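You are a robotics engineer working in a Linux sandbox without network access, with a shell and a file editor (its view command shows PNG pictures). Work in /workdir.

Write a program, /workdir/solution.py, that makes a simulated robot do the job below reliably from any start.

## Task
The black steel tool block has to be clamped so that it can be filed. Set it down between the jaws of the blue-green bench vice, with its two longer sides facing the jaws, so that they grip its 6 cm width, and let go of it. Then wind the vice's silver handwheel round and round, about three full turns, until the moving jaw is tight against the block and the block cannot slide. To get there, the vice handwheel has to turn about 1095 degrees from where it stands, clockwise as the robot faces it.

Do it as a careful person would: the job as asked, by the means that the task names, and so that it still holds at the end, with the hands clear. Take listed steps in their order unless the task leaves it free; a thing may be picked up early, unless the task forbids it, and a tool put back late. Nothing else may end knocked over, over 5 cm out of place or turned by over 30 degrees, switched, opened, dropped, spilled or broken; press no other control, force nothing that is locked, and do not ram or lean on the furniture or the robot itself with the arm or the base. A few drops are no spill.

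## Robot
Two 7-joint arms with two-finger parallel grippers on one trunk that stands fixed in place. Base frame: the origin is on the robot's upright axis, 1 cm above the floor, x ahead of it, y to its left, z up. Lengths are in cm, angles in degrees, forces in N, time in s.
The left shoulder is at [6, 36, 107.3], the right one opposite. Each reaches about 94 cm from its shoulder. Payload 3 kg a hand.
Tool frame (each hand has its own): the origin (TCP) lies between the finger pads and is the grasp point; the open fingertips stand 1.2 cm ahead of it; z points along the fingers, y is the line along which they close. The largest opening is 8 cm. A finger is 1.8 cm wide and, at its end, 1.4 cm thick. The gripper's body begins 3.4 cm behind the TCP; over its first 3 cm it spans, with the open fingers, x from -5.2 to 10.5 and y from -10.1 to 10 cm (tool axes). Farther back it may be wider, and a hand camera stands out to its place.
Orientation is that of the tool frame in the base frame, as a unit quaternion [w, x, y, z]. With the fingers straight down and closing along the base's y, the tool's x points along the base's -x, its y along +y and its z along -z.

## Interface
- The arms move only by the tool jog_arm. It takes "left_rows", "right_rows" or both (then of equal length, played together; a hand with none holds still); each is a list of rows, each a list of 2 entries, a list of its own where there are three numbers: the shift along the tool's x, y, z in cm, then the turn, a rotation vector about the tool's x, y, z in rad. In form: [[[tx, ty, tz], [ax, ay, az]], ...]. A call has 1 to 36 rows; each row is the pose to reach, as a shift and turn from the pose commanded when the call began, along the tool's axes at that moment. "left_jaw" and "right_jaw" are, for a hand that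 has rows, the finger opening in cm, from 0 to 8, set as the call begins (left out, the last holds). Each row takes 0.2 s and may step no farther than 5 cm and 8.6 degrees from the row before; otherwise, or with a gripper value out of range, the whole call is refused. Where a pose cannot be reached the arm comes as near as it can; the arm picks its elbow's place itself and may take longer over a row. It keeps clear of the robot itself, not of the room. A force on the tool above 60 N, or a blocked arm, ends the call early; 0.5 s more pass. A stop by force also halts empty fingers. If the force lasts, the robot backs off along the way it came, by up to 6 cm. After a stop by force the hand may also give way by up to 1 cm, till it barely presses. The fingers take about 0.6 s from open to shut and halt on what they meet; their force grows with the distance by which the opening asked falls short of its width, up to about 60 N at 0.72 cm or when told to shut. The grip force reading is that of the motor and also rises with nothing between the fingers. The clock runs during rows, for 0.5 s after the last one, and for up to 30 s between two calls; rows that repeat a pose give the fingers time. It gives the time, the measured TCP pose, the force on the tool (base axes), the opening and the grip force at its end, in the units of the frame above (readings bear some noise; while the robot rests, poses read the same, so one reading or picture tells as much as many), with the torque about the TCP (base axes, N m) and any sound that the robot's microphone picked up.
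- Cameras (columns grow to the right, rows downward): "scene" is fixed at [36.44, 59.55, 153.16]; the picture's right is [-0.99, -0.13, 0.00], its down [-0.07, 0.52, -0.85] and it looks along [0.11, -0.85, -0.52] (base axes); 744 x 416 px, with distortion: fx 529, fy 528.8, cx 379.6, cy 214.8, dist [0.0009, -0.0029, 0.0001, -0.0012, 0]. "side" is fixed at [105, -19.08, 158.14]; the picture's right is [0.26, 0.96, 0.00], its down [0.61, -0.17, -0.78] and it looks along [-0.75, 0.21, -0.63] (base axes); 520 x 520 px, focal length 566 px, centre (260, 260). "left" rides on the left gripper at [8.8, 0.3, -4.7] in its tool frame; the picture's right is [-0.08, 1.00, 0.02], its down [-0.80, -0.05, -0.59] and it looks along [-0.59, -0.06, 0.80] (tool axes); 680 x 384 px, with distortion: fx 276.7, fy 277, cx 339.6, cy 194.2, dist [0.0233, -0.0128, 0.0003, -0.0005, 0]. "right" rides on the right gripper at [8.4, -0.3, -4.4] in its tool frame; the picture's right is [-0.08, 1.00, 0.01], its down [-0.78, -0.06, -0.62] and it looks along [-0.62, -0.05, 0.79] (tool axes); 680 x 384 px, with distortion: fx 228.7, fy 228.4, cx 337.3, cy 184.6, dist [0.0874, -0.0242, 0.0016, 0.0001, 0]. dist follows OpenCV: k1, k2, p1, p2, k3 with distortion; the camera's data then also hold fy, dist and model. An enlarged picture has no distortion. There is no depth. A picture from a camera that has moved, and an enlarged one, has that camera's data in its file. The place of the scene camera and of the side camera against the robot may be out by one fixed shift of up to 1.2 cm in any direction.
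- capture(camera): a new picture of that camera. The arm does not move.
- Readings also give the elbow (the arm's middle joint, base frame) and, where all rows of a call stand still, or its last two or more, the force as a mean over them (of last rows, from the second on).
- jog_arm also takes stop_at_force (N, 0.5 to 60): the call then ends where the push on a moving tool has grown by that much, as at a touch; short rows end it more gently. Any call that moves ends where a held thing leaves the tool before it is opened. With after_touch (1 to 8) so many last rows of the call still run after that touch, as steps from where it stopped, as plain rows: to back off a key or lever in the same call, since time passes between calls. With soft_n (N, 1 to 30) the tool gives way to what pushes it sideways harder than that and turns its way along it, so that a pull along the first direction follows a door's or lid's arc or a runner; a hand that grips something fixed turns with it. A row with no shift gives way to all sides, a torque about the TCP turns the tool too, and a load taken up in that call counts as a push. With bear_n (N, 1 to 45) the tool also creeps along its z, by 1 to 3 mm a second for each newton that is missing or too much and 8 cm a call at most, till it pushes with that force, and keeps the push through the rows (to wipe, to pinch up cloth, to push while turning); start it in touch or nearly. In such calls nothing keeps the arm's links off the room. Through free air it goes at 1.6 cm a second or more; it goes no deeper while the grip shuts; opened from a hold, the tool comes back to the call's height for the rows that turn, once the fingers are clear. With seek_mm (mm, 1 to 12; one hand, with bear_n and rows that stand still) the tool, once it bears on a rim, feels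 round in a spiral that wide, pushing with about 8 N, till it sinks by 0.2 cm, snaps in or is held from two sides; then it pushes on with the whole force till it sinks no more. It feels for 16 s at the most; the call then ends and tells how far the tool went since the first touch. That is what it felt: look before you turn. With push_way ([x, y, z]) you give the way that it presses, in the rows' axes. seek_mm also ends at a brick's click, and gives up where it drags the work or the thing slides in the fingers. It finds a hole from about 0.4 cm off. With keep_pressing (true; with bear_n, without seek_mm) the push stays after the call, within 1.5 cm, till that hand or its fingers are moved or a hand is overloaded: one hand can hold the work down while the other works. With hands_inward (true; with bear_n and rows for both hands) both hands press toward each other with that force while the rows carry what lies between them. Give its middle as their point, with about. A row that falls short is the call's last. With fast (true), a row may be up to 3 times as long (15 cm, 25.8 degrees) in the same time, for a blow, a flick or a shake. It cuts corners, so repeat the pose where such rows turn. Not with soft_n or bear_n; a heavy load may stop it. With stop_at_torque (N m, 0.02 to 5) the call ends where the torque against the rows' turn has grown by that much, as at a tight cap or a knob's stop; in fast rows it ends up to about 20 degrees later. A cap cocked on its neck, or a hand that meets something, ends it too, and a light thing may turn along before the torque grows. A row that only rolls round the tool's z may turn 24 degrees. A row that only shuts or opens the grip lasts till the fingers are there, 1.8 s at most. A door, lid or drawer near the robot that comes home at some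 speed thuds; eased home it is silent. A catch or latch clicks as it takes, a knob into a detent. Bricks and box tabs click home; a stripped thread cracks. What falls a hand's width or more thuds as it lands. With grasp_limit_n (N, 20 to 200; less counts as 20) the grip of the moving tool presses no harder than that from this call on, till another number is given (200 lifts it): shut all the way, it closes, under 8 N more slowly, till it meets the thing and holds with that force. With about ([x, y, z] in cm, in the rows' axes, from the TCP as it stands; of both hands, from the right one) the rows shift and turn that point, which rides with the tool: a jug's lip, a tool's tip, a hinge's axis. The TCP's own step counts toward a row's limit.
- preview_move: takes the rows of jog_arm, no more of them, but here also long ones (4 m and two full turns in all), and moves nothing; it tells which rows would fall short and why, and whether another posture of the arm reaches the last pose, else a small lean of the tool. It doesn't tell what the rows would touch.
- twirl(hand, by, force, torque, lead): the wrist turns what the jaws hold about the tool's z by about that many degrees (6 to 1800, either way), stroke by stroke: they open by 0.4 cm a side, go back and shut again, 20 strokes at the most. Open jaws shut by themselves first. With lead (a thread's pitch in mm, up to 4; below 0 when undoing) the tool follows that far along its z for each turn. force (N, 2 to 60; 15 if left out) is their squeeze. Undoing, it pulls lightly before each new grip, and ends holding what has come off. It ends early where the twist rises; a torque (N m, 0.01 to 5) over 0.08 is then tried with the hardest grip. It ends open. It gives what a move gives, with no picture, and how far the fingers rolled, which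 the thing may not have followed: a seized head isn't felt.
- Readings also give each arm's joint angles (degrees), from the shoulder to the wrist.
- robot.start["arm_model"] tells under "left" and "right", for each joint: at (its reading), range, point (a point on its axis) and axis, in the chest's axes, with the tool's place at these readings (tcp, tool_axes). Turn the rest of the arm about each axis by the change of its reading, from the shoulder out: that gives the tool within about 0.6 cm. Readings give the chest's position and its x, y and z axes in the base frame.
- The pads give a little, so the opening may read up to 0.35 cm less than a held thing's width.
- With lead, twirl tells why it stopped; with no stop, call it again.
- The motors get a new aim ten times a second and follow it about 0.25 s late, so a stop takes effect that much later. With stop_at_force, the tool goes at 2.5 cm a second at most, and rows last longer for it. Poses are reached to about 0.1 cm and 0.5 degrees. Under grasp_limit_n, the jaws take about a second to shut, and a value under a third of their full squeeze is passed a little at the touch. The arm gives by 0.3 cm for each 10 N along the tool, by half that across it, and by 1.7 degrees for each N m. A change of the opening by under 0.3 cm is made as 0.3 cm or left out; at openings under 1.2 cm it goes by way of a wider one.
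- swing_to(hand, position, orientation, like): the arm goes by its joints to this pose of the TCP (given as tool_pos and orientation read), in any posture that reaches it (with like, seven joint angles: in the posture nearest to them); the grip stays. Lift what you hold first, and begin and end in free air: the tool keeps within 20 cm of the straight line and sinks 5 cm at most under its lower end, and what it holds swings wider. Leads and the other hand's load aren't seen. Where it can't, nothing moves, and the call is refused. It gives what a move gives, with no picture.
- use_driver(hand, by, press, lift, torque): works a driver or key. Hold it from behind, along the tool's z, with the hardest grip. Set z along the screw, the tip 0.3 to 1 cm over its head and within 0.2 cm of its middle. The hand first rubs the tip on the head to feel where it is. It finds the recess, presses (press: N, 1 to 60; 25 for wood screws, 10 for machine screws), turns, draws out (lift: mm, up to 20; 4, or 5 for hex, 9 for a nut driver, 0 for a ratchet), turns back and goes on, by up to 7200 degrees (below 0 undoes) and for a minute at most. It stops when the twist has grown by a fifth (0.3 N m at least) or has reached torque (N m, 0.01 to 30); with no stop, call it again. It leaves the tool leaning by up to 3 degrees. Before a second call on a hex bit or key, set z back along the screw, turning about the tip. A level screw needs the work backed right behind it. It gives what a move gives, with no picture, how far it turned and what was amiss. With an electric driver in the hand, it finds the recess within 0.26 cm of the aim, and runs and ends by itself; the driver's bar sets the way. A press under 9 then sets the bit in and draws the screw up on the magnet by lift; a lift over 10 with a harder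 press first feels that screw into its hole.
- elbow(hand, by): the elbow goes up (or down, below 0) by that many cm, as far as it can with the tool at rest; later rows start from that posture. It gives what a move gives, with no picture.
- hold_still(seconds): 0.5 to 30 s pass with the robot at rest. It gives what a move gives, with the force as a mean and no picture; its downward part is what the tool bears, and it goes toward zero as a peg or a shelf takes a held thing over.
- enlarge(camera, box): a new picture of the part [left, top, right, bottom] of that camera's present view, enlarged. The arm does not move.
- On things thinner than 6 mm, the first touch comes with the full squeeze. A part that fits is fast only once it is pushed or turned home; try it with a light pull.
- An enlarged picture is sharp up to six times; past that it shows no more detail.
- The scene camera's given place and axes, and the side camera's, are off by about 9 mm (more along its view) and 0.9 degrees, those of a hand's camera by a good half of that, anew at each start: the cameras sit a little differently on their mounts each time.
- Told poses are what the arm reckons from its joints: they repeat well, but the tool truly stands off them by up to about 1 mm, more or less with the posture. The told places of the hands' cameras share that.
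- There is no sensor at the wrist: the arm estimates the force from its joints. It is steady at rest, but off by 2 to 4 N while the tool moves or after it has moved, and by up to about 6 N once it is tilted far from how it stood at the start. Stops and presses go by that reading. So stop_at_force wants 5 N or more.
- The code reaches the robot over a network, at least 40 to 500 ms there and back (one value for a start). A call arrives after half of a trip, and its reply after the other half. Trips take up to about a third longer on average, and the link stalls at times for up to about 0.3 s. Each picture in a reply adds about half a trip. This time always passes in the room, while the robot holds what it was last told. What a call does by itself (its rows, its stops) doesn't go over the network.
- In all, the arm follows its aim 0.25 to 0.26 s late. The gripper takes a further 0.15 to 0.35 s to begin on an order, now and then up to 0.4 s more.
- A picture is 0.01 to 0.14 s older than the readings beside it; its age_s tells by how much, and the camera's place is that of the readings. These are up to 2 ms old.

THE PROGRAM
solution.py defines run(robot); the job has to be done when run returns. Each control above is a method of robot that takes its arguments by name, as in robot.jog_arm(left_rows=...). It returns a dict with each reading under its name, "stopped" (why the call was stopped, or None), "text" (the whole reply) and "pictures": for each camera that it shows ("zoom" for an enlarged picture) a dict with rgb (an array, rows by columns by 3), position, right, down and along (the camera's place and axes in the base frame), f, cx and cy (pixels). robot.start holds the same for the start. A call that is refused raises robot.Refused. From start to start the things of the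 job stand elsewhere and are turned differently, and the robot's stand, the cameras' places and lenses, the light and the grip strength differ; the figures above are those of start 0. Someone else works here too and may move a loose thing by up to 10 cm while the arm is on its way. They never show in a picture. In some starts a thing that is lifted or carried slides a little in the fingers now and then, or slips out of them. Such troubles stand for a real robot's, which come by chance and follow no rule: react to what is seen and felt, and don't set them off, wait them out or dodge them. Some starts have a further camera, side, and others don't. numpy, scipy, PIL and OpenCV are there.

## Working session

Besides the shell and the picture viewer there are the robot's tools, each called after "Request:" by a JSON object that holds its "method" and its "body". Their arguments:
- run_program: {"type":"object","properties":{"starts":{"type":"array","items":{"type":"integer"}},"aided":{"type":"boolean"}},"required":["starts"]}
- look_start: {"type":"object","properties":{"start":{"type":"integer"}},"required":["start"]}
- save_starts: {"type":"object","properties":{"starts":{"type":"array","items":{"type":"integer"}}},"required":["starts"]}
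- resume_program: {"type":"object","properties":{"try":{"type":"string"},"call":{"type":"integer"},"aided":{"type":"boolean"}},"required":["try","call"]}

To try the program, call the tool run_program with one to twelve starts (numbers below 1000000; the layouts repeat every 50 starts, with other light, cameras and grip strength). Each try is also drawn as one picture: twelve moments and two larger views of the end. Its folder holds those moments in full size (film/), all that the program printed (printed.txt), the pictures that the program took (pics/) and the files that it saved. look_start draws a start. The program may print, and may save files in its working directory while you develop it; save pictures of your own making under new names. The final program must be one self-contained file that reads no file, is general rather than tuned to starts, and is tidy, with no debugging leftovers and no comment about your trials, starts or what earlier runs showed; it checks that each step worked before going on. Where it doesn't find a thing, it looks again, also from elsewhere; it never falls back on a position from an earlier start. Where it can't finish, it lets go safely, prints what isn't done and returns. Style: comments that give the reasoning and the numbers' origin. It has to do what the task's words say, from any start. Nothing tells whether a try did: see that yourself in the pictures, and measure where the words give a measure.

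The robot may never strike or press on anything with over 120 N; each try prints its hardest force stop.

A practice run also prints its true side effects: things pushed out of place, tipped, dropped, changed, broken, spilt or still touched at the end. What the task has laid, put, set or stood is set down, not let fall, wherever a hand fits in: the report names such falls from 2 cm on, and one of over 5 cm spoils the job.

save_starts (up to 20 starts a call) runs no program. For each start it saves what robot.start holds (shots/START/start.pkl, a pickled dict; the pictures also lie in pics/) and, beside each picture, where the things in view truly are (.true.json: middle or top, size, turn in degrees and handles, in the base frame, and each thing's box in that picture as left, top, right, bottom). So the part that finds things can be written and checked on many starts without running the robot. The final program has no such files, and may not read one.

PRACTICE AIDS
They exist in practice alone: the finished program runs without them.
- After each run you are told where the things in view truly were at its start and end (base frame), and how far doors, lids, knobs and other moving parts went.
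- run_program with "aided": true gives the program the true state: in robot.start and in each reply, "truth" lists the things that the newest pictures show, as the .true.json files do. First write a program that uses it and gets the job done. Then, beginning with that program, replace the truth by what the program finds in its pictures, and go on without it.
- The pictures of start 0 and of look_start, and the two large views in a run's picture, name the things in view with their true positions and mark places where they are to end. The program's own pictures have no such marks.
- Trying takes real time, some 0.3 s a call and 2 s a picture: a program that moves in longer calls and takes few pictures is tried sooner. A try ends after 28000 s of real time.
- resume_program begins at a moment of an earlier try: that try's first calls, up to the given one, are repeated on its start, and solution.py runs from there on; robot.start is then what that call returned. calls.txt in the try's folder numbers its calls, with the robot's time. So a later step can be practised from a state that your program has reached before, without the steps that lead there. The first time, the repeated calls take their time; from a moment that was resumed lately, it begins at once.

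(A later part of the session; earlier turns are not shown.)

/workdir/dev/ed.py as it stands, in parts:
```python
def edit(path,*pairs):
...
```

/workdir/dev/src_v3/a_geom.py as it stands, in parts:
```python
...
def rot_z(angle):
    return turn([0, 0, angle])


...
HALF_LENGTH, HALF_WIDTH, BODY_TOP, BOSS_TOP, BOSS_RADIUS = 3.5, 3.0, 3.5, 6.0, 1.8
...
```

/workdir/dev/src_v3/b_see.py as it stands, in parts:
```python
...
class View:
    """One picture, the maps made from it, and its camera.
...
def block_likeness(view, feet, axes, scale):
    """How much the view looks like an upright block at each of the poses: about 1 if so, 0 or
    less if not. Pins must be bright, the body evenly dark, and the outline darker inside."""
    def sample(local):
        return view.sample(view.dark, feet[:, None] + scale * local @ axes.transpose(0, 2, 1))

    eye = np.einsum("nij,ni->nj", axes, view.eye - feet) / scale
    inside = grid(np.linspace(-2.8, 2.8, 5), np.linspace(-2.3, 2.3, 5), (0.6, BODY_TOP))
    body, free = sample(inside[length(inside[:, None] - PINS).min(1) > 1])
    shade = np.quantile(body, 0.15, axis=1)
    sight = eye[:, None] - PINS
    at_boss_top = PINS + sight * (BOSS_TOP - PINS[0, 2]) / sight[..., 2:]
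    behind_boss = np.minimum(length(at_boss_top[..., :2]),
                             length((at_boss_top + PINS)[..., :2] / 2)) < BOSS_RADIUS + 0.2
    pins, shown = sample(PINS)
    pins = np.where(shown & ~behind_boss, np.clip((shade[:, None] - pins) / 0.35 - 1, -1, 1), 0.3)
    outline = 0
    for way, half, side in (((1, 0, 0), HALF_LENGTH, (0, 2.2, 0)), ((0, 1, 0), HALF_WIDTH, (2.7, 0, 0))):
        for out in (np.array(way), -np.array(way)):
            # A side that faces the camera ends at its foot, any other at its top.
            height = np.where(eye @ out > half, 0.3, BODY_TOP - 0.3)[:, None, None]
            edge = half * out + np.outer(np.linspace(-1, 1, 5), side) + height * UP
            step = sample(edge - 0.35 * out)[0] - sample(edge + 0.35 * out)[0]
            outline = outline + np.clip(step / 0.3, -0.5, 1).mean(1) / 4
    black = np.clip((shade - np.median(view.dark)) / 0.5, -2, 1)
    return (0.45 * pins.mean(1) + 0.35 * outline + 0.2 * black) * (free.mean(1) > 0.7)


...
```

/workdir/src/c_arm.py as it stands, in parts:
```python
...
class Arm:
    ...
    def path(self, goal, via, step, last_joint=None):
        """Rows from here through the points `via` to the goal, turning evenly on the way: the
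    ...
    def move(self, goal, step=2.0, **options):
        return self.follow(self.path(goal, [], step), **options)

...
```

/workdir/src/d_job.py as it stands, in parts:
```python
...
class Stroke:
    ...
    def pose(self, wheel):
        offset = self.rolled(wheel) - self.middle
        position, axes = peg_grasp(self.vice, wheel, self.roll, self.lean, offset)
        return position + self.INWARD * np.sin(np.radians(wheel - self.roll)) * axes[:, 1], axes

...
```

```bash
cd /workdir && cat src/c_arm.py
```

```text
# ------------------------------------------------------------------ the arms

# Points on the hand in the tool frame: the body, the lump on its -x side, the camera on its
# stalk, and the outsides of the fingers as they stand open round the boss.
HAND = np.vstack([grid((-2.5, 0, 2.5), np.linspace(-10.1, 10.1, 11), (-3.4, -7, -10.5)),
                  grid([-5.2], (-2.5, 0, 2.5), (-3.4, -7.5)),
                  grid((7, 11.5), (-2, 2), (-3.4, -8)),
                  grid([0], (-4.4, 4.4), [-0.5]), grid([0], (-5.5, 5.5), [-2.5])])
# Balls (place in the tool frame, radius) round the wrist and the hand.
WRIST_BALLS = np.array([(0, 0, -25, 5.5), (0, 0, -18, 5), (0, 0, -12, 5), (0, 7, -7, 3.5),
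                        (0, -7, -7, 3.5), (9, 0, -6, 2.5)])
SHELF = (-21, -50, 0), (14.5, 50, 74)  # the trunk's shelf, which carries the arms
COLUMN_RADIUS = 7.5  # of an arm between the shelf and its shoulder


def rotate(matrices, vectors):
    return np.einsum("...ij,...j->...i", matrices, vectors)


def angle_about(axis, a, b):
    """The turn about the axis that takes a toward b."""
    return np.degrees(np.arctan2(np.cross(a, b) @ axis, np.sum(a * b, -1) - (a @ axis) * (b @ axis)))


def two_turns(outer, inner, a, b, branch):
    """Turns about two axes, square to each other, that take a to b, and whether they exist."""
    along_outer, along_inner = b @ outer, a @ inner
    rest = np.sum(a * a, -1) - along_outer ** 2 - along_inner ** 2
    halfway = (np.outer(along_outer, outer) + np.outer(along_inner, inner)
               + np.outer(branch * np.sqrt(np.abs(rest)), np.cross(outer, inner)))
    return angle_about(outer, halfway, b), angle_about(inner, a, halfway), rest >= 0


def hand_axes(yaw, pitch):
    """The hand pointing down, leant about its closing line (above 0 the camera rises), then
    turned about the upright."""
    return rot_z(yaw) @ rot_y(pitch) @ DOWN


def hand_clearance(pose, vice):
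    """The least distance from the hand and wrist to the room."""
    position, axes = pose
    wrist = vice.room_distance(position + WRIST_BALLS[:3, :3] @ axes.T) - WRIST_BALLS[:3, 3]
    return min(vice.room_distance(position + HAND @ axes.T).min(), wrist.min())


def raised(pose, height):
    return pose[0] + height * UP, pose[1]


def backed(pose, distance):
    return pose[0] - distance * pose[1][:, 2], pose[1]


class Linkage:
    """One arm's joints, from robot.start["arm_model"]: which postures reach a pose, how easily."""

    def __init__(self, start, hand):
        model = start["arm_model"][hand]
        chest, origin = np.array(start["chest axes"]), np.array(start["chest position"])
        self.rest = np.array(model["at"])
        self.low, self.high = np.array(model["range"]).T
        self.points = origin + np.array(model["point"]) @ chest
        self.axes = np.array(model["axis"]) @ chest
        self.axes /= length(self.axes)[:, None]
        self.tcp = origin + np.array(model["tcp"]) @ chest
        self.tool = (np.array(model["tool_axes"]) @ chest).T
        self.shoulder = self.points[0]

    def postures(self, pose):
        """All postures that reach the pose, with the last joint in steps of 4 degrees. That
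        joint fixes the wrist; the wrist's distance gives the elbow, and the rest follows."""
        def spin(joint, angles):
            return turn(np.outer(angles, self.axes[joint]))

        last, wrist_branch, shoulder_branch = grid(
            np.arange(self.low[6] + 2, self.high[6], 4), (1, -1), (1, -1)).T
        shoulder, elbow, wrist, flange = self.points[[0, 3, 4, 6]]
        d7 = last - self.rest[6]
        whole = pose[1] @ self.tool.T
        six = whole @ spin(6, -d7)
        goal = pose[0] + whole @ (flange - self.tcp) + six @ (wrist - flange)
        upper, fore = length(shoulder - elbow), length(wrist - elbow)
        cosine = (upper ** 2 + fore ** 2 - length(goal - shoulder) ** 2) / (2 * upper * fore)
        bend = angle_about(self.axes[3], shoulder - elbow, wrist - elbow)
        d4 = np.sign(bend) * np.degrees(np.arccos(np.clip(cosine, -1, 1))) - bend
        d5, d6, wrist_ok = two_turns(
            self.axes[4], self.axes[5], rotate(six.transpose(0, 2, 1), shoulder - goal),
            (shoulder - elbow) @ spin(3, d4) + elbow - wrist, wrist_branch)
        three = six @ spin(5, -d6) @ spin(4, -d5) @ spin(3, -d4)
        d1, d2, shoulder_ok = two_turns(
            self.axes[0], self.axes[1], np.tile(self.axes[2], (len(d7), 1)), three @ self.axes[2],
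            shoulder_branch)
        d3 = angle_about(self.axes[2], self.axes[3],
                         spin(1, -d2) @ spin(0, -d1) @ three @ self.axes[3])
        middle = (self.low + self.high) / 2
        joints = middle + wrap(self.rest + np.c_[d1, d2, d3, d4, d5, d6, d7] - middle)
        in_range = np.all((joints > self.low) & (joints < self.high), 1)
        return joints[(np.abs(cosine) < 1) & wrist_ok & shoulder_ok & in_range]

    def balls(self, joints):
        """Centres (per posture) and radii of balls that cover the arm; five for the elbow and
        forearm, then WRIST_BALLS."""
        forearm = (self.points[3] - self.points[4]) @ self.axes[4] * self.axes[4]
        centres = np.vstack([self.points[3], self.points[4] + np.outer((0.9, 0.6, 0.3, 0), forearm),
                             self.tcp + WRIST_BALLS[:, :3] @ self.tool.T])
        centres = np.tile(centres, (len(joints), 1, 1))
        for joint in range(6, -1, -1):
            spin = turn(np.outer(joints[:, joint] - self.rest[joint], self.axes[joint]))
            moved = centres[:, 5 if joint > 3 else 0:]
            moved[:] = self.points[joint] + rotate(spin[:, None], moved - self.points[joint])
        return centres, np.r_[7.5, 6.5, 6.5, 7, 7, WRIST_BALLS[:, 3]]

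    def ease(self, pose, vice):
        """How easily the pose is held (1 with room to spare in every way, 0 only just, below 0
        not at all), and in which posture."""
        joints = self.postures(pose)
        if not len(joints):
            return -1.0, self.rest
        centres, radii = self.balls(joints)
        own = [box_distance(centres, *SHELF)]
        for shoulder in (self.shoulder, self.shoulder * [1, -1, 1]):
            own.append(box_distance(centres, shoulder * [1, 1, 0], shoulder) - COLUMN_RADIUS)
        spare = [np.minimum(joints - self.low, self.high - joints).min(1) / 25,
                 (joints[:, 3] - 27) / 30,  # the elbow's offsets make 27 degrees the full stretch
                 (np.min(own, 0) - radii).min(1) / 5,
                 (vice.room_distance(centres[:, :5]) - radii[:5]).min(1) / 8]
        # Straight moves from the usual elbow-up posture don't lead to much rolled links.
        rolled = np.abs(joints[:, [2, 4]]) / 100
        ease = np.minimum(np.min(spare, 0), 1) * (1 - 0.1 * np.sum(rolled ** 3, 1))
        return ease.max(), joints[ease.argmax()]


class Arm:
    """Moves one hand through poses in the base frame."""

    def __init__(self, robot, hand):
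        self.robot, self.hand = robot, hand
        self.side = 1 if hand == "left" else -1
        self.linkage = Linkage(robot.start, hand)
        self.reply = robot.start
        self.pose = self.measured  # the commanded pose, which rows are reckoned from
        self.calibrated = False  # whether its camera's mounting error is known
        picture = robot.start["pictures"][hand]
        self.camera = (picture["position"] - self.pose[0]) @ self.pose[1]
        # A line of sight a little over the picture's middle, clear of the fingers.
        self.sight = (np.array(picture["along"]) - 0.15 * np.array(picture["down"])) @ self.pose[1]

    @property
    def measured(self):
        return tool_pose(self.reply, self.hand)

    def reading(self, name):
        return np.array(self.reply[f"{self.hand}_{name}"])

    def take_bearings(self):
        """At the edge of its reach the robot shortens rows without a word. A hand at rest in free
        air is within 0.1 cm of its commanded pose, so that shows it."""
        if length(self.measured[0] - self.pose[0]) > 0.12:
            self.pose = self.measured

    def rows(self, poses):
        position, axes = self.pose
        rows, last = [], np.zeros(3)
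        for goal, goal_axes in poses:
            vector = turn_vector(axes.T @ goal_axes)
            if length(vector - last) > 180:  # past half a turn, keep counting the same way round
                vector *= 1 - 360 / length(vector)
            rows.append([((goal - position) @ axes).tolist(), np.radians(vector).tolist()])
            last = vector
        return {self.hand + "_rows": rows}

    def follow(self, poses, jaw=None, **options):
        """Pass through the poses, a row each. False if the move was stopped or fell short."""
        if jaw is not None:
            options[self.hand + "_jaw"] = float(jaw)
        for first in range(0, len(poses), 36):
            part = poses[first:first + 36]
            self.reply = self.robot.jog_arm(**self.rows(part), **options)
            if self.reply["stopped"] or "out of reach" in self.reply["text"]:
                self.pose = self.measured
                return False
            self.pose = part[-1]
        return True

    def can_follow(self, path, then):
        """Ask the robot about a path, thinned out to fit one call, and the poses that follow."""
        poses = [*path[::-1][::len(path) // (36 - len(then)) + 1][::-1], *then]
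        return "fall short" not in self.robot.preview_move(**self.rows(poses))["text"]

    def lean_and_yaw(self, pose, last_joint):
        """Split an orientation into a lean from straight down and a yaw. The yaw is counted as
        the last joint counts it, so that no turn goes through that joint's stop."""
        position, axes = pose
        lean = np.cross(-UP, axes[:, 2])
        lean *= np.degrees(np.arctan2(length(lean), -axes[2, 2])) / max(length(lean), 1e-9)
        expected = bearing(position - self.linkage.shoulder) + self.side * last_joint
        return lean, expected + wrap(bearing(turn(-lean) @ -axes[:, 0]) - expected)

    def path(self, goal, via, step, last_joint=None):
        """Rows from here through the points `via` to the goal, turning evenly on the way: the
        shorter way round, or else the way that brings the last joint near to `last_joint`."""
        lean, yaw = self.lean_and_yaw(self.pose, self.reading("joint angles")[6])
        end_lean, end_yaw = self.lean_and_yaw(goal, last_joint or 0)
        if last_joint is None:
            end_yaw = yaw + wrap(end_yaw - yaw)
        # The lean swings round with the yaw if it then changes less: a load stays level so.
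        swing = min((0, end_yaw - yaw), key=lambda angle: length(rot_z(angle) @ lean - end_lean))
        change = rot_z(-swing) @ end_lean - lean
        points = np.array([self.pose[0], *via, goal[0]])
        gone = np.r_[0, np.cumsum(length(np.diff(points, axis=0)) + 1e-6)]
        count = int(max(gone[-1] / step, (length(change) + abs(end_yaw - yaw)) / 8)) + 1
        return [(np.array([np.interp(share * gone[-1], gone, axis) for axis in points.T]),
                 turn(rot_z(share * swing) @ (lean + share * change))
                 @ hand_axes(yaw + share * (end_yaw - yaw), 0))
                for share in np.arange(1, count + 1) / count]

    def move(self, goal, step=2.0, **options):
        return self.follow(self.path(goal, [], step), **options)

    def grip(self, opening, **options):
        """Set the fingers and give the opening that they come to."""
        self.follow([self.pose], jaw=opening, **options)
        return float(self.reading("gripper_width"))

    def travel(self, goal, vice, step=3.0, then=(), **options):
        """Go to a pose through free air: straight if that is clear and within reach, else by
        the shortest detour (higher, back from the bench, or away from the cabinet) that is.
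        The way decides the arm's posture, so it must also suit the poses that come `then`."""
        self.take_bearings()
        here, there = self.pose[0], goal[0]
        shifts = grid((0, -10, -22), (0, 10, 22), (0, 8, 18))[1:] @ vice.axes.T
        detours = [[]] + [[here + share * (there - here) + shift]
                          for shift in shifts for share in (0, 0.5, 1)]
        detours.sort(key=lambda via: length(np.diff([here, *via, there], axis=0)).sum())
        needed = min(3, hand_clearance(self.pose, vice) - 0.2, hand_clearance(goal, vice) - 0.2)
        last_joint = self.linkage.ease(goal, vice)[1][6]
        paths = (self.path(goal, via, step, way) for via in detours for way in (last_joint, None))
        clear = (path for path in paths if all(hand_clearance(p, vice) > needed for p in path))
        for path in itertools.islice(clear, 24):
            if self.can_follow(path, then):
                # The repeated pose lets the arm settle before a picture is taken.
                if not self.follow(path + path[-1:], **options):
                    reason = self.reply["stopped"] or "out of reach"
                    raise Setback(f"the {self.hand} arm did not get through ({reason})")
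                return self.take_bearings()
        raise Setback(f"the {self.hand} arm has no clear way to {np.round(there)}")

    def view_pose(self, target, swivel, pitch, vice):
        """A pose from which the camera sees the target 25 cm off, as near as is easy to the one
        with this pitch that is swivelled so far outward from the arm's own direction."""
        ahead = bearing(target - self.linkage.shoulder)
        options = []
        for yaw, lean in grid(swivel + np.array([0, -20, 20, -40, 40]), range(pitch, -46, -15)):
            axes = hand_axes(ahead + self.side * yaw, lean)
            pose = target - axes @ (self.camera + 25 * self.sight), axes
            ease = min(self.linkage.ease(pose, vice)[0], hand_clearance(pose, vice) / 6, 0.7)
            options.append((ease - 0.003 * (abs(yaw - swivel) + abs(lean - pitch)), pose))
        return max(options, key=lambda option: option[0])[1]
```

```bash
cd /workdir && sed -n 1,420p src/d_job.py
```

```text
# ------------------------------------------------------------------ the job

LIFT = JAW_TOP + 1.2  # the height over the bench at which the block's foot is carried
RESTING = [1, 1, 0.1, 0.2, 0.2, 8]  # how unsure a standing block's pose is: shifts, then turns
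HANGING = [0.3, 0.3, 0.5, 3, 3, 3]  # the same for one in the fingers
OFF_WHEEL = 9  # so far from the screw's axis, the fingers are 3 cm clear of the peg's circle
PEG_GRIP = -18.4  # where the peg is held: the pads are wholly on it, the hand clears the wheel
PAD_MIDDLE = 0.4  # the pads hold it from 0.7 cm behind the TCP to 1.5 cm ahead
# Close views of the vice, as (swivel, pitch) of the hand. They differ in both, for only a turning
# hand tells its camera's mounting error from the vice's place.
SURVEY = ((-45, 0), (55, 0), (0, 25))
STIFFNESS = 30  # N for each cm that the arm gives, at its stiffest
TIGHT = 46  # push on the peg that counts as tight: a firm hand, yet under the robot's 60 N stop
FULL_WIND = 1095  # the wheel's turn till it is tight, as the task gives it


def boss_grasp(block, facet, pitch, scale):
    """The hand closing on two flats of the boss, with the fingertips 3 mm over the body. Held
    there, the fingers stay above the vice's jaws."""
    tip = 1.2 * np.cos(np.radians(pitch)) + 0.9 * abs(np.sin(np.radians(pitch)))
    foot, axes = block
    return (foot + (scale * BODY_TOP + 0.3 + tip) * axes[:, 2],
            axes @ hand_axes(22.5 + 45 * facet, pitch))


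def peg_grasp(vice, wheel, roll, lean, offset=0.0):
    """The hand on the peg at this angle of the wheel. It leans off the screw's axis by `lean`,
    toward the side `roll` degrees clockwise from the top, and stands `offset` to that side.
    Its closing line is square to the screw, and its camera is on the side away from the wheel."""
    across = rot_x(wheel) @ (CRANK * UP) + rot_x(roll) @ ((PAD_MIDDLE + offset) * UP)
    along = PEG_GRIP - 0.04 * max(lean - 45, 0)  # more lean brings the hand's body to the wheel
    return (vice.at(across + [along, 0, SCREW_HEIGHT]),
            vice.axes @ rot_x(roll) @ hand_axes(0, lean - 90))


class Stroke:
    """The part of a turn that is cranked with one grip, from the angle `wheel` on.

    The peg is fixed in the wheel, so between the pads of a hand that doesn't turn it rolls along
    the pad that presses harder. Counted from the hand's side of the wheel, it changes to the outer
    pad about 55 degrees into each half turn, where friction takes over the push; on the inner one
    it would wedge. So the hand rolls with it, and runs a little inside the peg's circle. Three
    strokes to a half turn keep the roll within 30 degrees, 5 mm, of the pads' middle.
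    """

    INWARD = 0.4  # twice what the hand's place against the screw may be out by

    def __init__(self, vice, wheel, roll, lean):
        self.vice, self.begin, self.roll, self.lean = vice, wheel, roll, lean
        soonest = wheel + 12  # a shorter rest joins the next stroke
        self.end = soonest + min((roll + end - soonest) % 180 for end in (30, 105, 150))
        rolled = self.rolled(np.arange(wheel, self.end))
        self.middle = (rolled.max() + rolled.min()) / 2

    def rolled(self, wheel):
        return -PEG_RADIUS * np.radians(np.abs(wrap(wheel - self.roll - 55)))

    def pose(self, wheel):
        offset = self.rolled(wheel) - self.middle
        position, axes = peg_grasp(self.vice, wheel, self.roll, self.lean, offset)
        return position + self.INWARD * np.sin(np.radians(wheel - self.roll)) * axes[:, 1], axes

    def heading(self, wheel):
        ahead = self.pose(wheel + 1)[0] - self.pose(wheel)[0]
        return ahead / length(ahead)

    def wheel_at(self, position):
        """The wheel's angle, told from where the hand truly is."""
        return min(np.arange(self.begin - 10, self.end + 20),
                   key=lambda wheel: length(self.pose(wheel)[0] - position))


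class Job:
    def __init__(self, robot):
        self.robot = robot
        self.arms = [Arm(robot, hand) for hand in HANDS]
        self.mounts = {camera: np.zeros(6) for camera in robot.start["pictures"]}
        self.vice = None
        self.vice_views = []  # the pictures that the vice is fitted to
        self.wheel_views = []  # those of them taken since the wheel was last touched
        self.arm = None  # the arm at work
        self.loaded = False  # whether the block has been set down between the jaws
        self.unwound = None  # the vice as it stood when the hand first came to the wheel
        self.tried = []  # the plans so far; after a setback, others are preferred

    def do(self):
        """Load the vice and wind it. After a setback, go on from what is then seen."""
        self.locate_vice()
        views = self.vice_views
        for _ in range(25):
            try:
                if not self.loaded:
                    self.load(self.locate_block(views or self.look_round()))
                self.wind()
                return
            except (Setback, self.robot.Refused) as setback:
                print(f"Looking again, since {setback}.")
                views = None
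        raise Setback("there were too many setbacks")

    # ---- looking

    def look(self, camera):
        picture = self.robot.capture(camera=camera)["pictures"][camera]
        return View(camera, picture, self.mounts[camera], self.arms[camera == "right"].reply)

    def look_round(self):
        return [self.look(camera) for camera in self.mounts]

    def look_at(self, target, swivel=0, pitch=15):
        """Take a close picture of a point of the vice frame with the hand at work."""
        arm = self.arm
        arm.travel(arm.view_pose(self.vice.at(target), swivel, pitch, self.vice), self.vice, jaw=8)
        return self.look(arm.hand)

    def locate_vice(self):
        """Find the vice in the first pictures, or else after swivelling the hands in place."""
        start = self.robot.start
        views = [View(c, picture, self.mounts[c], start) for c, picture in start["pictures"].items()]
        self.vice = find_vice(views)
        for swivel in (-40, 80):
            if self.vice is None:
                for arm in self.arms:
                    arm.move((arm.pose[0] + [-4, 0, 2], rot_z(swivel) @ arm.pose[1]), stop_at_force=20)
                views += self.look_round()
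                self.vice = find_vice(views)
        if self.vice is None:
            raise Setback("the vice was not found")
        self.vice_views, self.wheel_views = views, views.copy()
        self.vice = read_wheel_and_jaw(views, self.vice)

    def survey(self, target):
        """Take close views of a point of the vice, fit the vice and the camera anew, and give
        the views. One that can't be had is left out."""
        views = []
        for swivel, pitch in SURVEY:
            try:
                view = self.look_at(target, swivel, pitch)
            except Setback:
                continue
            self.vice_views.append(view)
            self.wheel_views.append(view)
            self.vice = fit_vice(self.vice_views, self.vice, (14, 9, 6, 4, 3, 2))
            views.append(view)
        fixed = ~(PEG_CORNERS | SLIDING_CORNERS)
        views = [v for v in views if agreement([v], VICE, self.vice.corners(), part=fixed) > SEEN]
        if len(views) < 2:
            raise Setback(f"the {self.arm.hand} camera got no good views of the vice")
        self.arm.calibrated = True
        return views

    def locate_block(self, views):
        """Find the block in these pictures, or else from several places over the bench."""
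        spots = spot_block(views, self.vice)
        if spots and spots[0][1] > 1.2:  # as good as a clear sight from two cameras
            return spots[0][0]
        for target, swivel in (((0, 3, 6), 40), ((-2, 16, 3), 0), ((-2, 28, 3), -40),
                               ((0, 3, 6), -30), ((8, 18, 3), 20), ((-4, 16, 3), 60)):
            arm = self.arm or self.arms[0]
            try:
                self.take_over(arm, [arm.view_pose(self.vice.at(target), swivel, 15, self.vice)])
                if not arm.calibrated:
                    self.survey((-4, 0, 7))
                view = self.look_at(target, swivel)
            except Setback:
                continue
            block = self.see_block([view], self.seat(False), *[pose for pose, _ in spots[:2]])
            if block is not None:
                return block
        raise Setback("no upright block was seen on the bench or in the vice")

    def see_block(self, views, *expected):
        """The block's pose in close pictures: near a place where it is expected, or else
        elsewhere. None if it doesn't show."""
        fits = [fit_block(views, pose, self.vice, RESTING) for pose in expected]
        if max(share for _, share in fits) < SEEN + 0.1:  # in doubt, let other places compete
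            fits += [fit_block(views, pose, self.vice, RESTING)
                     for pose, _ in spot_block(views, self.vice)]
        block, share = max(fits, key=lambda fitted: fitted[1])
        return block if share > SEEN else None

    # ---- sharing the room between the arms

    def take_over(self, arm, poses):
        """Put an arm to work at these poses and round the vice: the other one makes room."""
        views = [arm.view_pose(self.vice.at((-7, 0, 8)), *angles, self.vice) for angles in SURVEY]
        postures = [arm.linkage.ease(pose, self.vice)[1] for pose in views + poses]
        self.park(self.arms[arm is self.arms[0]], *arm.linkage.balls(np.array(postures)))
        self.arm = arm

    def park(self, arm, centres, radii):
        """Swing an idle arm about its shoulder, no farther than leaves 12 cm to these balls."""
        def gap(joints):
            own, own_radii = arm.linkage.balls(joints[None])
            return (length(centres[:, :, None] - own[0]) - radii[:, None] - own_radii).min()

        if gap(arm.reading("joint angles")) > 12:
            return
        options = []
        for outward, reach, height in grid(range(-30, 106, 15), (33, 45), (20, 35, 48)):
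            yaw = arm.side * outward
            pose = arm.linkage.shoulder + rot_z(yaw) @ [reach, 0, height], hand_axes(yaw, 0)
            ease, joints = arm.linkage.ease(pose, self.vice)
            merit = min(2 * ease, gap(joints) / 12, hand_clearance(pose, self.vice) / 8, 1)
            options.append((merit - 0.002 * length(pose[0] - arm.pose[0]), pose))
        for _, pose in sorted(options, key=lambda option: -option[0])[:5]:
            with suppress(Setback):
                return arm.travel(pose, self.vice, step=4)
        raise Setback(f"the {arm.hand} arm can't make room")

    # ---- putting the block into the vice

    def seat(self, flipped):
        """The block's pose in the middle of the gap, longer sides to the jaws."""
        vice = self.vice
        return vice.at((vice.travel / 2, 0, BED)), rot_z(vice.yaw + (-90 if flipped else 90))

    def is_seated(self, block):
        """On the bed, wholly between the jaws, and so nearly square that they will align it."""
        x, y, z = self.vice.local(block[0])
        square = abs(askew(block, self.seat(False))) < 8
        return square and abs(x) < 1.4 and abs(y) < 1.3 and abs(z - BED) < 0.6

    def load(self, block):
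        """Bring the block from where it stands into the vice, and let go of it."""
        arm, facet, pitch, flipped = self.plan_carry(block)
        ends = [boss_grasp(place, facet, pitch, self.vice.scale)
                for place in (block, self.seat(flipped))]
        place = self.vice.local(block[0])  # calibrating moves the block along with the vice
        home = None
        try:
            self.take_over(arm, ends + [raised(pose, LIFT) for pose in ends])
            if not arm.calibrated:
                self.survey((-4, 0, 7))
            block = self.pick_up((self.vice.at(place), block[1]), facet, pitch)
            home = arm.pose
            self.carry(block, flipped)
            home, self.loaded = None, True
        except Setback:
            if home is None or self.holds_block(arm):  # a slip is not the plan's fault
                self.tried.append((arm, facet))
            raise
        finally:
            self.let_go(arm, home)

    def plan_carry(self, block):
        """Choose the arm, the boss's facet, the hand's pitch and the way round for the block
        that leave most to spare at both ends, with little lean and little turning."""
        vice, options = self.vice, []
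        for arm, pitch in itertools.product(self.arms, (0, -12, 15, 30, 45)):
            def rate(place, facet):
                pose = boss_grasp(place, facet, pitch, vice.scale)
                low, joints = arm.linkage.ease(pose, vice)
                rise = (LIFT - vice.local(place[0])[2]) * vice.scale
                high = arm.linkage.ease(raised(pose, rise), vice)[0]
                return min(low, high, hand_clearance(pose, vice), 0.85), joints[6]

            picks = [rate(block, facet) for facet in range(8)]
            puts = [rate(self.seat(False), facet) for facet in range(8)]
            now = arm.reading("joint angles")[6]
            for facet, flipped in itertools.product(range(8), (False, True)):
                (pick_ease, begin), (put_ease, end) = picks[facet], puts[(facet + 4 * flipped) % 8]
                cost = 0.004 * abs(pitch) + 0.001 * abs(end - begin) + 0.0005 * abs(begin - now)
                merit = min(pick_ease, put_ease) * (1 - cost + 0.2 * (arm is self.arm))
                merit *= 0.7 ** self.tried.count((arm, facet))
                options.append((merit, (arm, facet, pitch, flipped)))
        merit, plan = max(options, key=lambda option: option[0])
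        if merit <= 0:
            raise Setback("neither arm reaches both the block and the vice")
        return plan

    def pick_up(self, block, facet, pitch):
        """Take the block by its boss and give its pose as gripped. It is looked at at each stage
        of the way down, since someone may move it meanwhile."""
        arm, scale = self.arm, self.vice.scale

        def look_again(leeway):
            seen = self.see_block([self.look(arm.hand)], block)
            if seen is None or not alike(seen, block, leeway):
                raise Setback("the block is not where it was")
            return seen[0], rot_z(askew(seen, block)) @ block[1]

        arm.travel(raised(boss_grasp(block, facet, pitch, scale), LIFT), self.vice, jaw=8)
        block = look_again(2.5)
        # At 4 cm the fingertips are over the boss; they pass it with 1.3 cm to spare a side.
        for height, step, leeway in ((4, 2.0, 1.0), (0, 0.5, 0.5)):
            if not arm.move(raised(boss_grasp(block, facet, pitch, scale), height), step,
                            jaw=BOSS_FLATS * scale + 2.6, stop_at_force=12):
                raise Setback("the hand was stopped on its way down to the block")
            block = look_again(leeway)
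        arm.grip(0, grasp_limit_n=200)
        self.check_grip()
        return block

    def holds_block(self, arm):
        # The pads give by up to 0.35 cm; over the corners the boss is 0.3 cm wider.
        fits = abs(arm.reading("gripper_width") - BOSS_FLATS * self.vice.scale) < 0.45
        return fits and arm.reading("gripper_force") > 10  # fingers that press give 20 N at least

    def check_grip(self):
        if not self.holds_block(self.arm):
            raise Setback("the block is not between the fingers")

    def carry(self, block, flipped):
        """Lift the gripped block, bring it over the gap and lower it till the bed bears it."""
        arm, vice = self.arm, self.vice
        seat = self.seat(flipped)

        def hand_for(goal):
            return goal[0] - goal[1] @ grip[1].T @ grip[0], goal[1] @ grip[1].T

        def held():
            position, axes = arm.measured
            return position + axes @ grip[0], axes @ grip[1]

        def grip_on(pose):
            position, axes = arm.measured
            return (pose[0] - position) @ axes, axes.T @ pose[1]

        grip = grip_on(block)
        _, aside, floor = vice.local(block[0])
        arm.move(raised(arm.pose, (LIFT - floor) * vice.scale), 1.5)
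        self.check_grip()
        # It is turned square beside the vice (its end clears the base from y = 10 on) and comes
        # in along the gap in one go, so that it hangs over edges as little as it can.
        for y, step in ((min(aside, 11), 2), (0, 4)):
            arm.travel(hand_for((vice.at((0, y, LIFT)), seat[1])), vice, step)
            self.check_grip()
        # The block may have slid in the fingers: see how it hangs, and aim with that.
        hanging, share = fit_block([self.look(arm.hand)], held(), vice, HANGING)
        if share > SEEN:
            grip = grip_on(hanging)
        arm.move(hand_for(raised(seat, (LIFT - BED) * vice.scale)))
        self.check_grip()
        if arm.move(hand_for(raised(seat, 0.7)), 0.5, stop_at_force=9):
            arm.move(hand_for(raised(seat, -1)), 0.15, stop_at_force=9)
        self.check_grip()
        if held()[0][2] - seat[0][2] > 1.5:  # half the height of the jaws
            raise Setback("the block met something above the bed")

    def let_go(self, arm, home):
        """Open the hand and raise it. A block that isn't borne yet first goes back to where the
        hand took it (`home`)."""
        vice = self.vice
        if home is not None:
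            height = vice.at((0, 0, LIFT + BOSS_TOP))[2]
            for pose, options in ((raised(arm.pose, height - arm.pose[0][2]), {}),
                                  (raised(home, height - home[0][2]), {}),
                                  (raised(home, -1), {"step": 0.3, "stop_at_force": 9})):
                if self.holds_block(arm):
                    arm.move(pose, **options)
        arm.grip(BOSS_FLATS * vice.scale + 2.6)
        rise = (LIFT + BOSS_TOP + 2 - vice.local(arm.pose[0])[2]) * vice.scale
        if rise > 0:
            arm.move(raised(arm.pose, rise))

    # ---- winding

    def wind(self):
        """Crank the handwheel till it is tight, let go, and see that the moving jaw stands at
        the block, so that it was the block that stopped it."""
        roll, lean = self.approach_wheel()
        self.unwound = self.unwound or self.vice
        self.wheel_views, hitch = [], None
        try:
            self.crank(roll, lean)
        except Setback as setback:
            hitch = setback
        finally:
            self.leave_wheel(roll)
        self.inspect_vice()
        if hitch and self.turned() < FULL_WIND:
            raise hitch
        if abs(self.vice.travel - SLACK) > PITCH / 3:
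            raise Setback("the moving jaw does not stand at the block")

    def turned(self):
        """How far the wheel is seen to have turned: the jaw counts the turns, the peg the rest."""
        roughly = 360 * (self.vice.travel - self.unwound.travel) / PITCH
        return roughly + wrap(self.vice.wheel - self.unwound.wheel - roughly)

    def leave_wheel(self, roll):
        """Ease off the push, open the hand and draw it out to its side of the wheel."""
        arm, side = self.arm, rot_x(roll) @ UP
        for _ in range(3):
            arm.move((arm.pose[0] + arm.reading("force") / STIFFNESS, arm.pose[1]))
        arm.grip(4.5)
        arm.take_bearings()
        place = self.vice.local(arm.pose[0])
        way = (OFF_WHEEL - (place - SCREW_HEIGHT * UP) @ side) * side
        arm.move((self.vice.at(place + way), arm.pose[1]), 1.0)

    def inspect_vice(self):
        """See how wheel and jaw stand, and that the block is between the jaws."""
        views = self.survey((-10, 0, 8))
        self.vice = read_wheel_and_jaw(self.wheel_views, self.vice)
        block = self.see_block(views, self.seat(False))
        if block is None or not self.is_seated(block):
            self.loaded = self.vice.travel > SLACK / 3  # only an open vice can be loaded anew
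            raise Setback("the block is not seen in its place between the jaws")

    def plan_winding(self):
        """Ways (arm, roll, lean) to hold the peg all round its circle, easiest first. From the
        top is best: a pad then pushes the peg squarely as the vice comes tight."""
        options = []
        for plan in itertools.product(self.arms, range(-120, 121, 30), (45, 30, 60)):
            arm, roll, lean = plan
            ease = min(arm.linkage.ease(peg_grasp(self.vice, wheel, roll, lean), self.vice)[0]
                       for wheel in range(0, 360, 60))
            cost = 0.003 * abs(roll) + 0.01 * abs(lean - 45)
            options.append((ease * (1 - cost) * 0.7 ** self.tried.count(plan), plan))
        options.sort(key=lambda option: -option[0])
        best_arm = options[0][1][0]
        options.sort(key=lambda option: option[1][0] is not best_arm)  # change arms only once
        return [plan for merit, plan in options if merit > 0]

    def approach_wheel(self):
        """Bring an open hand beside the wheel, in line with the peg, in the first way that the
        robot finds possible all round."""
        def poses(roll, lean):
```

```bash
cd /workdir && sed -n 420,530p src/d_job.py; cat dev/log.py; cat dev/ed.py; cat dev/loc.sh; ls runs | tail -5; awk 'length>100 {print FILENAME": "FNR": "length}' src/*.py
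```

```text
        def poses(roll, lean):
            """Beside the wheel, and then round the peg's circle with 1 cm more to either side."""
            angles = self.vice.wheel + np.arange(0, 361, 30)
            toward = np.cos(np.radians(angles - roll))
            return [peg_grasp(self.vice, angle, roll, lean, offset) for angle, offset in
                    [(angles[0], OFF_WHEEL - PAD_MIDDLE - CRANK * toward[0]), *zip(angles, toward)]]

        inspected = False
        for arm, roll, lean in self.plan_winding():
            self.tried.append((arm, roll, lean))
            if not inspected or arm is not self.arm:
                self.take_over(arm, poses(roll, lean)[::3])
                self.inspect_vice()
                inspected = True
            beside, *circle = poses(roll, lean)
            try:
                arm.travel(beside, self.vice, step=2, then=circle, jaw=4.5)
            except Setback:
                continue
            if arm.can_follow([], circle):  # asked again, from the posture that it truly came to
                return roll, lean
        raise Setback("no hand can follow the handwheel's peg")

    def crank(self, roll, lean):
        """Wind briskly while the jaw runs free, and then by feel till the vice is tight."""
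        vice = self.vice
        wheel, free = vice.wheel, True
        if not self.arm.move(peg_grasp(vice, wheel, roll, lean), 0.5, stop_at_force=15):
            raise Setback("the hand was stopped on its way to the peg")
        near = wheel + 360 * (SLACK - vice.travel - 0.06) / PITCH  # the jaw is seen to 0.6 mm
        while wheel < near + 240:
            stroke = Stroke(vice, wheel, roll, lean)
            if free and wheel < near - 12:
                self.grip_peg(stroke, 20)  # the lightest grip there is, for the pads brake the peg
                wheel, free = self.sweep(stroke, min(stroke.end, near))
            else:
                # A push on one pad forces the fingers apart at twice their squeeze. Where no pad
                # lies square to the peg's way, friction has to carry it, which takes more.
                slant = np.sin(np.radians((stroke.begin + stroke.end) / 2 - roll))
                self.grip_peg(stroke, 0.63 * TIGHT * (1 + slant ** 2))
                wheel, free = self.press_on(stroke)
                if not free:
                    return self.nip_up()
        raise Setback("the handwheel did not come tight")

    def grip_peg(self, stroke, force):
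        """Grip the peg anew for a stroke."""
        arm = self.arm
        arm.follow([arm.measured], jaw=2 * PEG_RADIUS * self.vice.scale + 1.2)
        if not arm.move(stroke.pose(stroke.begin)):
            raise Setback("the hand did not get to its place on the peg")
        arm.grip(0, grasp_limit_n=float(force))
        self.check_peg()

    def check_peg(self):
        if abs(self.arm.reading("gripper_width") - 2 * PEG_RADIUS * self.vice.scale) > 0.4:
            raise Setback("the peg is not between the fingers")

    def sweep(self, stroke, end):
        """Crank to the angle `end`. Give the angle reached, and whether the wheel ran freely.
        The arm gives by 0.5 cm under the pads' drag, so it aims 7 degrees beyond."""
        angles = np.linspace(stroke.begin, end + 7, int((end - stroke.begin) / 7) + 3)[1:]
        free = self.arm.follow([stroke.pose(wheel) for wheel in angles], stop_at_force=35)
        self.check_peg()
        wheel = stroke.wheel_at(self.arm.measured[0])
        return wheel, free and wheel > end - 12

    def press_on(self, stroke):
        """Push the peg on in small steps and read the force at rest, since a stop by force would
        back the hand off and undo the wheel. Give the angle reached, and whether it is free."""
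        arm, wheel, push, across, progress = self.arm, stroke.begin, 0, 0, []
        while wheel < stroke.end - 4 and push < TIGHT:
            heading = stroke.heading(wheel)
            step = np.clip((TIGHT + 1 - push) / STIFFNESS, 0.1, 0.3) * heading
            # Giving way to half of the force across the peg's way keeps that small.
            moved = arm.move((arm.pose[0] + step + across / (2 * STIFFNESS), arm.pose[1]))
            self.check_peg()
            wheel, felt = stroke.wheel_at(arm.measured[0]), arm.reading("force")
            push = -felt @ heading
            across = felt + push * heading
            progress.append(wheel + push)  # each millimetre gains over a degree or a newton
            if not moved or (len(progress) > 4 and progress[-1] < progress[-5] + 2):
                raise Setback("the hand could not push the peg on")
        return wheel, push < TIGHT

    def nip_up(self):
        """A last twist of the wrist about the peg, with the hardest grip: the pads' friction then
        adds to the torque, with no more force on the tool."""
        arm, screw = self.arm, self.vice.axes[:, 0]
        arm.grip(0, grasp_limit_n=200)
        arm.follow([(arm.pose[0], turn(angle * screw) @ arm.pose[1]) for angle in range(1, 9)])


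def run(robot):
    job = Job(robot)
    try:
        job.do()
        print(f"The block is clamped; the handwheel has turned {job.turned():.0f} degrees.")
    except (Setback, robot.Refused) as reason:
        undone = "clamping the block" if job.loaded else "putting the block in and clamping it"
        print(f"Not done: {undone}, because {reason}.")


# ==== development wrapper (not part of the final program)
import pickle as _pk, sys as _sys
_run = run
import builtins as _bi
_LOGF = []
def print(*a):
    _LOGF.append(' '.join(str(x) for x in a))
    if not str(a[0]).startswith(('#', '  ')): _bi.print(*a)
class _Log:
    def __init__(s, r): s._r = r; s.start = r.start; s.Refused = r.Refused; s.rec = []; s.n = 0
    def __getattr__(s, name):
        def call(**k):
            out = getattr(s._r, name)(**k); s.n += 1
            f = _sys._getframe(1); st = []
            while f and len(st) < 4: st.append(f.f_code.co_name); f = f.f_back
            st = '<'.join(x for x in st if x not in ('follow', '_follow', 'run', '<listcomp>', 'load', 'wind', 'do', 'g'))
            job = _JOB[0]
            if name == 'jog_arm':
                h = 'left' if 'left_rows' in k else 'right'
                extra = [l for l in out['text'].split('\n') if not l.startswith(('left_', 'right_', 'chest', 't:')) and 'joints allow' not in l]
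                print(f"#{s.n} t{out['t']} {st} {h[0]} n{len(k[h+'_rows'])} p{out[h+'_tool_pos']} F{out[h+'_force']} w{out[h+'_gripper_width']}/{out[h+'_gripper_force']} q{[round(a) for a in out[h+'_joint angles']]}", *extra)
            elif name == 'preview_move':
                if 'short' in out['text']: print(f"#{s.n} preview {st}", out['text'][:260])
            elif name == 'capture':
                T = {t['name']: t for t in out.get('truth', [])}; b = T.get('tool block', {})
                s.rec.append((s.n, st, k['camera'], out, {c: m.copy() for c, m in job.mounts.items()}, None if job.vice is None else job.vice.values.copy(), {x: y for x, y in job.arms[k['camera'] == 'right'].reply.items() if x != 'pictures'}))
                if k['camera'] in HANDS and T: print(f"#{s.n} capture {st} {k['camera']} TRUE block", b.get('centre'), b.get('yaw'), b.get('tilt'), 'wheel', T.get('vice handwheel', {}).get('now'))
            else: print(f"#{s.n} {name} {st}")
            return out
        return call
_JOB = []
_ji = Job.__init__
def _init(self, robot): _ji(self, robot); _JOB.append(self)
Job.__init__ = _init
def _show(x):
    if isinstance(x, Vice): return np.round(x.values, 3).tolist()
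    if isinstance(x, Arm): return x.hand
    if isinstance(x, np.ndarray) and x.shape == (3, 3): return f"yaw{bearing(x[:,0]):.1f} tilt{np.degrees(np.arccos(min(1,x[2,2]))):.1f}"
    if isinstance(x, (np.ndarray, float, np.floating)): return np.round(np.asarray(x, float), 2).tolist()
    if isinstance(x, (list, tuple)): return [_show(y) for y in x[:4]]
    return x
def _trace(owner, name):
    f = owner[name] if isinstance(owner, dict) else getattr(owner, name)
    def g(*a, **k):
        r = f(*a, **k); print('   ', name, _show(r)); return r
    owner.__setitem__(name, g) if isinstance(owner, dict) else setattr(owner, name, g)
for _n in ('fit_vice', 'read_wheel_and_jaw', 'spot_block', 'fit_block'): _trace(globals(), _n)
for _n in ('plan_carry', 'plan_winding', 'approach_wheel', 'sweep', 'press_on'): _trace(Job, _n)
_fo = Arm.follow
def _follow(self, poses, *a, **k):
    ok = _fo(self, poses, *a, **k); v = _JOB[0].vice
    if v is not None:
        _LOGF[-1] += f" |loc{np.round(v.local(self.measured[0]) - [0, 0, SCREW_HEIGHT], 2).tolist()} d{np.round((self.measured[0] - poses[-1][0]) @ v.axes, 2).tolist()} a{length(turn_vector(self.measured[1] @ poses[-1][1].T)):.1f} Fv{np.round(self.reading('force') @ v.axes).tolist()}"
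    return ok
Arm.follow = _follow
def run(robot):
    r = _Log(robot)
    try: _run(r)
    finally:
        _pk.dump(r.rec, open('rec.pkl', 'wb')); open('log.txt', 'w').write('\n'.join(_LOGF) + '\n')
def edit(path,*pairs):
    s=open('/workdir/'+path).read()
    for a,b in zip(pairs[::2],pairs[1::2]):
        if isinstance(a,tuple):
            i=s.index(a[0]); j=s.index(a[1],i) if a[1] else len(s); s=s[:i]+b+s[j:]
        else:
            assert s.count(a)==1,(s.count(a),a); s=s.replace(a,b)
    open('/workdir/'+path,'w').write(s)
grep -vE 'preview|capture|fit_|spot_' /workdir/runs/$1/log.txt | sed -E 's/ t[0-9.]+//; s/ p\[[^]]*\] F\[[^]]*\]//; s/ q\[[^]]*\]//; s/<crank//; s/stopped in row.*\|/STOP |/' | cut -c1-170
030_start78
030_start79
030_start80
031_start57
031_start75
src/b_see.py: 267: 105
src/c_arm.py: 22: 101
src/d_job.py: 119: 101
src/d_job.py: 124: 103
```

```bash
cd /workdir && cp -r src dev/src_v4 && python3 - <<'E'
import sys; sys.path.insert(0,'dev')
from ed import edit
edit('src/d_job.py',
"    INWARD = 0.4  # twice what the hand's place against the screw may be out by\n",
"    INWARD = 0.3  # more than the 2 mm by which the hand's place against the screw may be out\n",
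"""        views = [View(c, picture, self.mounts[c], start) for c, picture in start["pictures"].items()]
""",
"""        views = [View(camera, picture, self.mounts[camera], start)
                 for camera, picture in start["pictures"].items()]
""",
"""                    arm.move((arm.pose[0] + [-4, 0, 2], rot_z(swivel) @ arm.pose[1]), stop_at_force=20)
""",
"""                    position, axes = arm.pose
                    arm.move((position + [-4, 0, 2], rot_z(swivel) @ axes), stop_at_force=20)
""")
edit('src/c_arm.py',
"""    return np.degrees(np.arctan2(np.cross(a, b) @ axis, np.sum(a * b, -1) - (a @ axis) * (b @ axis)))
""",
"""    sine, cosine = np.cross(a, b) @ axis, np.sum(a * b, -1) - (a @ axis) * (b @ axis)
    return np.degrees(np.arctan2(sine, cosine))
""")
edit('src/b_see.py',
"""    for way, half, side in (((1, 0, 0), HALF_LENGTH, (0, 2.2, 0)), ((0, 1, 0), HALF_WIDTH, (2.7, 0, 0))):
""",
"""    for way, half, side in (((1, 0, 0), HALF_LENGTH, (0, 2.2, 0)),
                            ((0, 1, 0), HALF_WIDTH, (2.7, 0, 0))):
""")
E
./mk.sh; awk 'length>100 {print FILENAME": "FNR": "length}' src/*.py; python3 -m pyflakes src/*.py 2>/dev/null | grep -v undefined | head
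```

```text
(no output)
```

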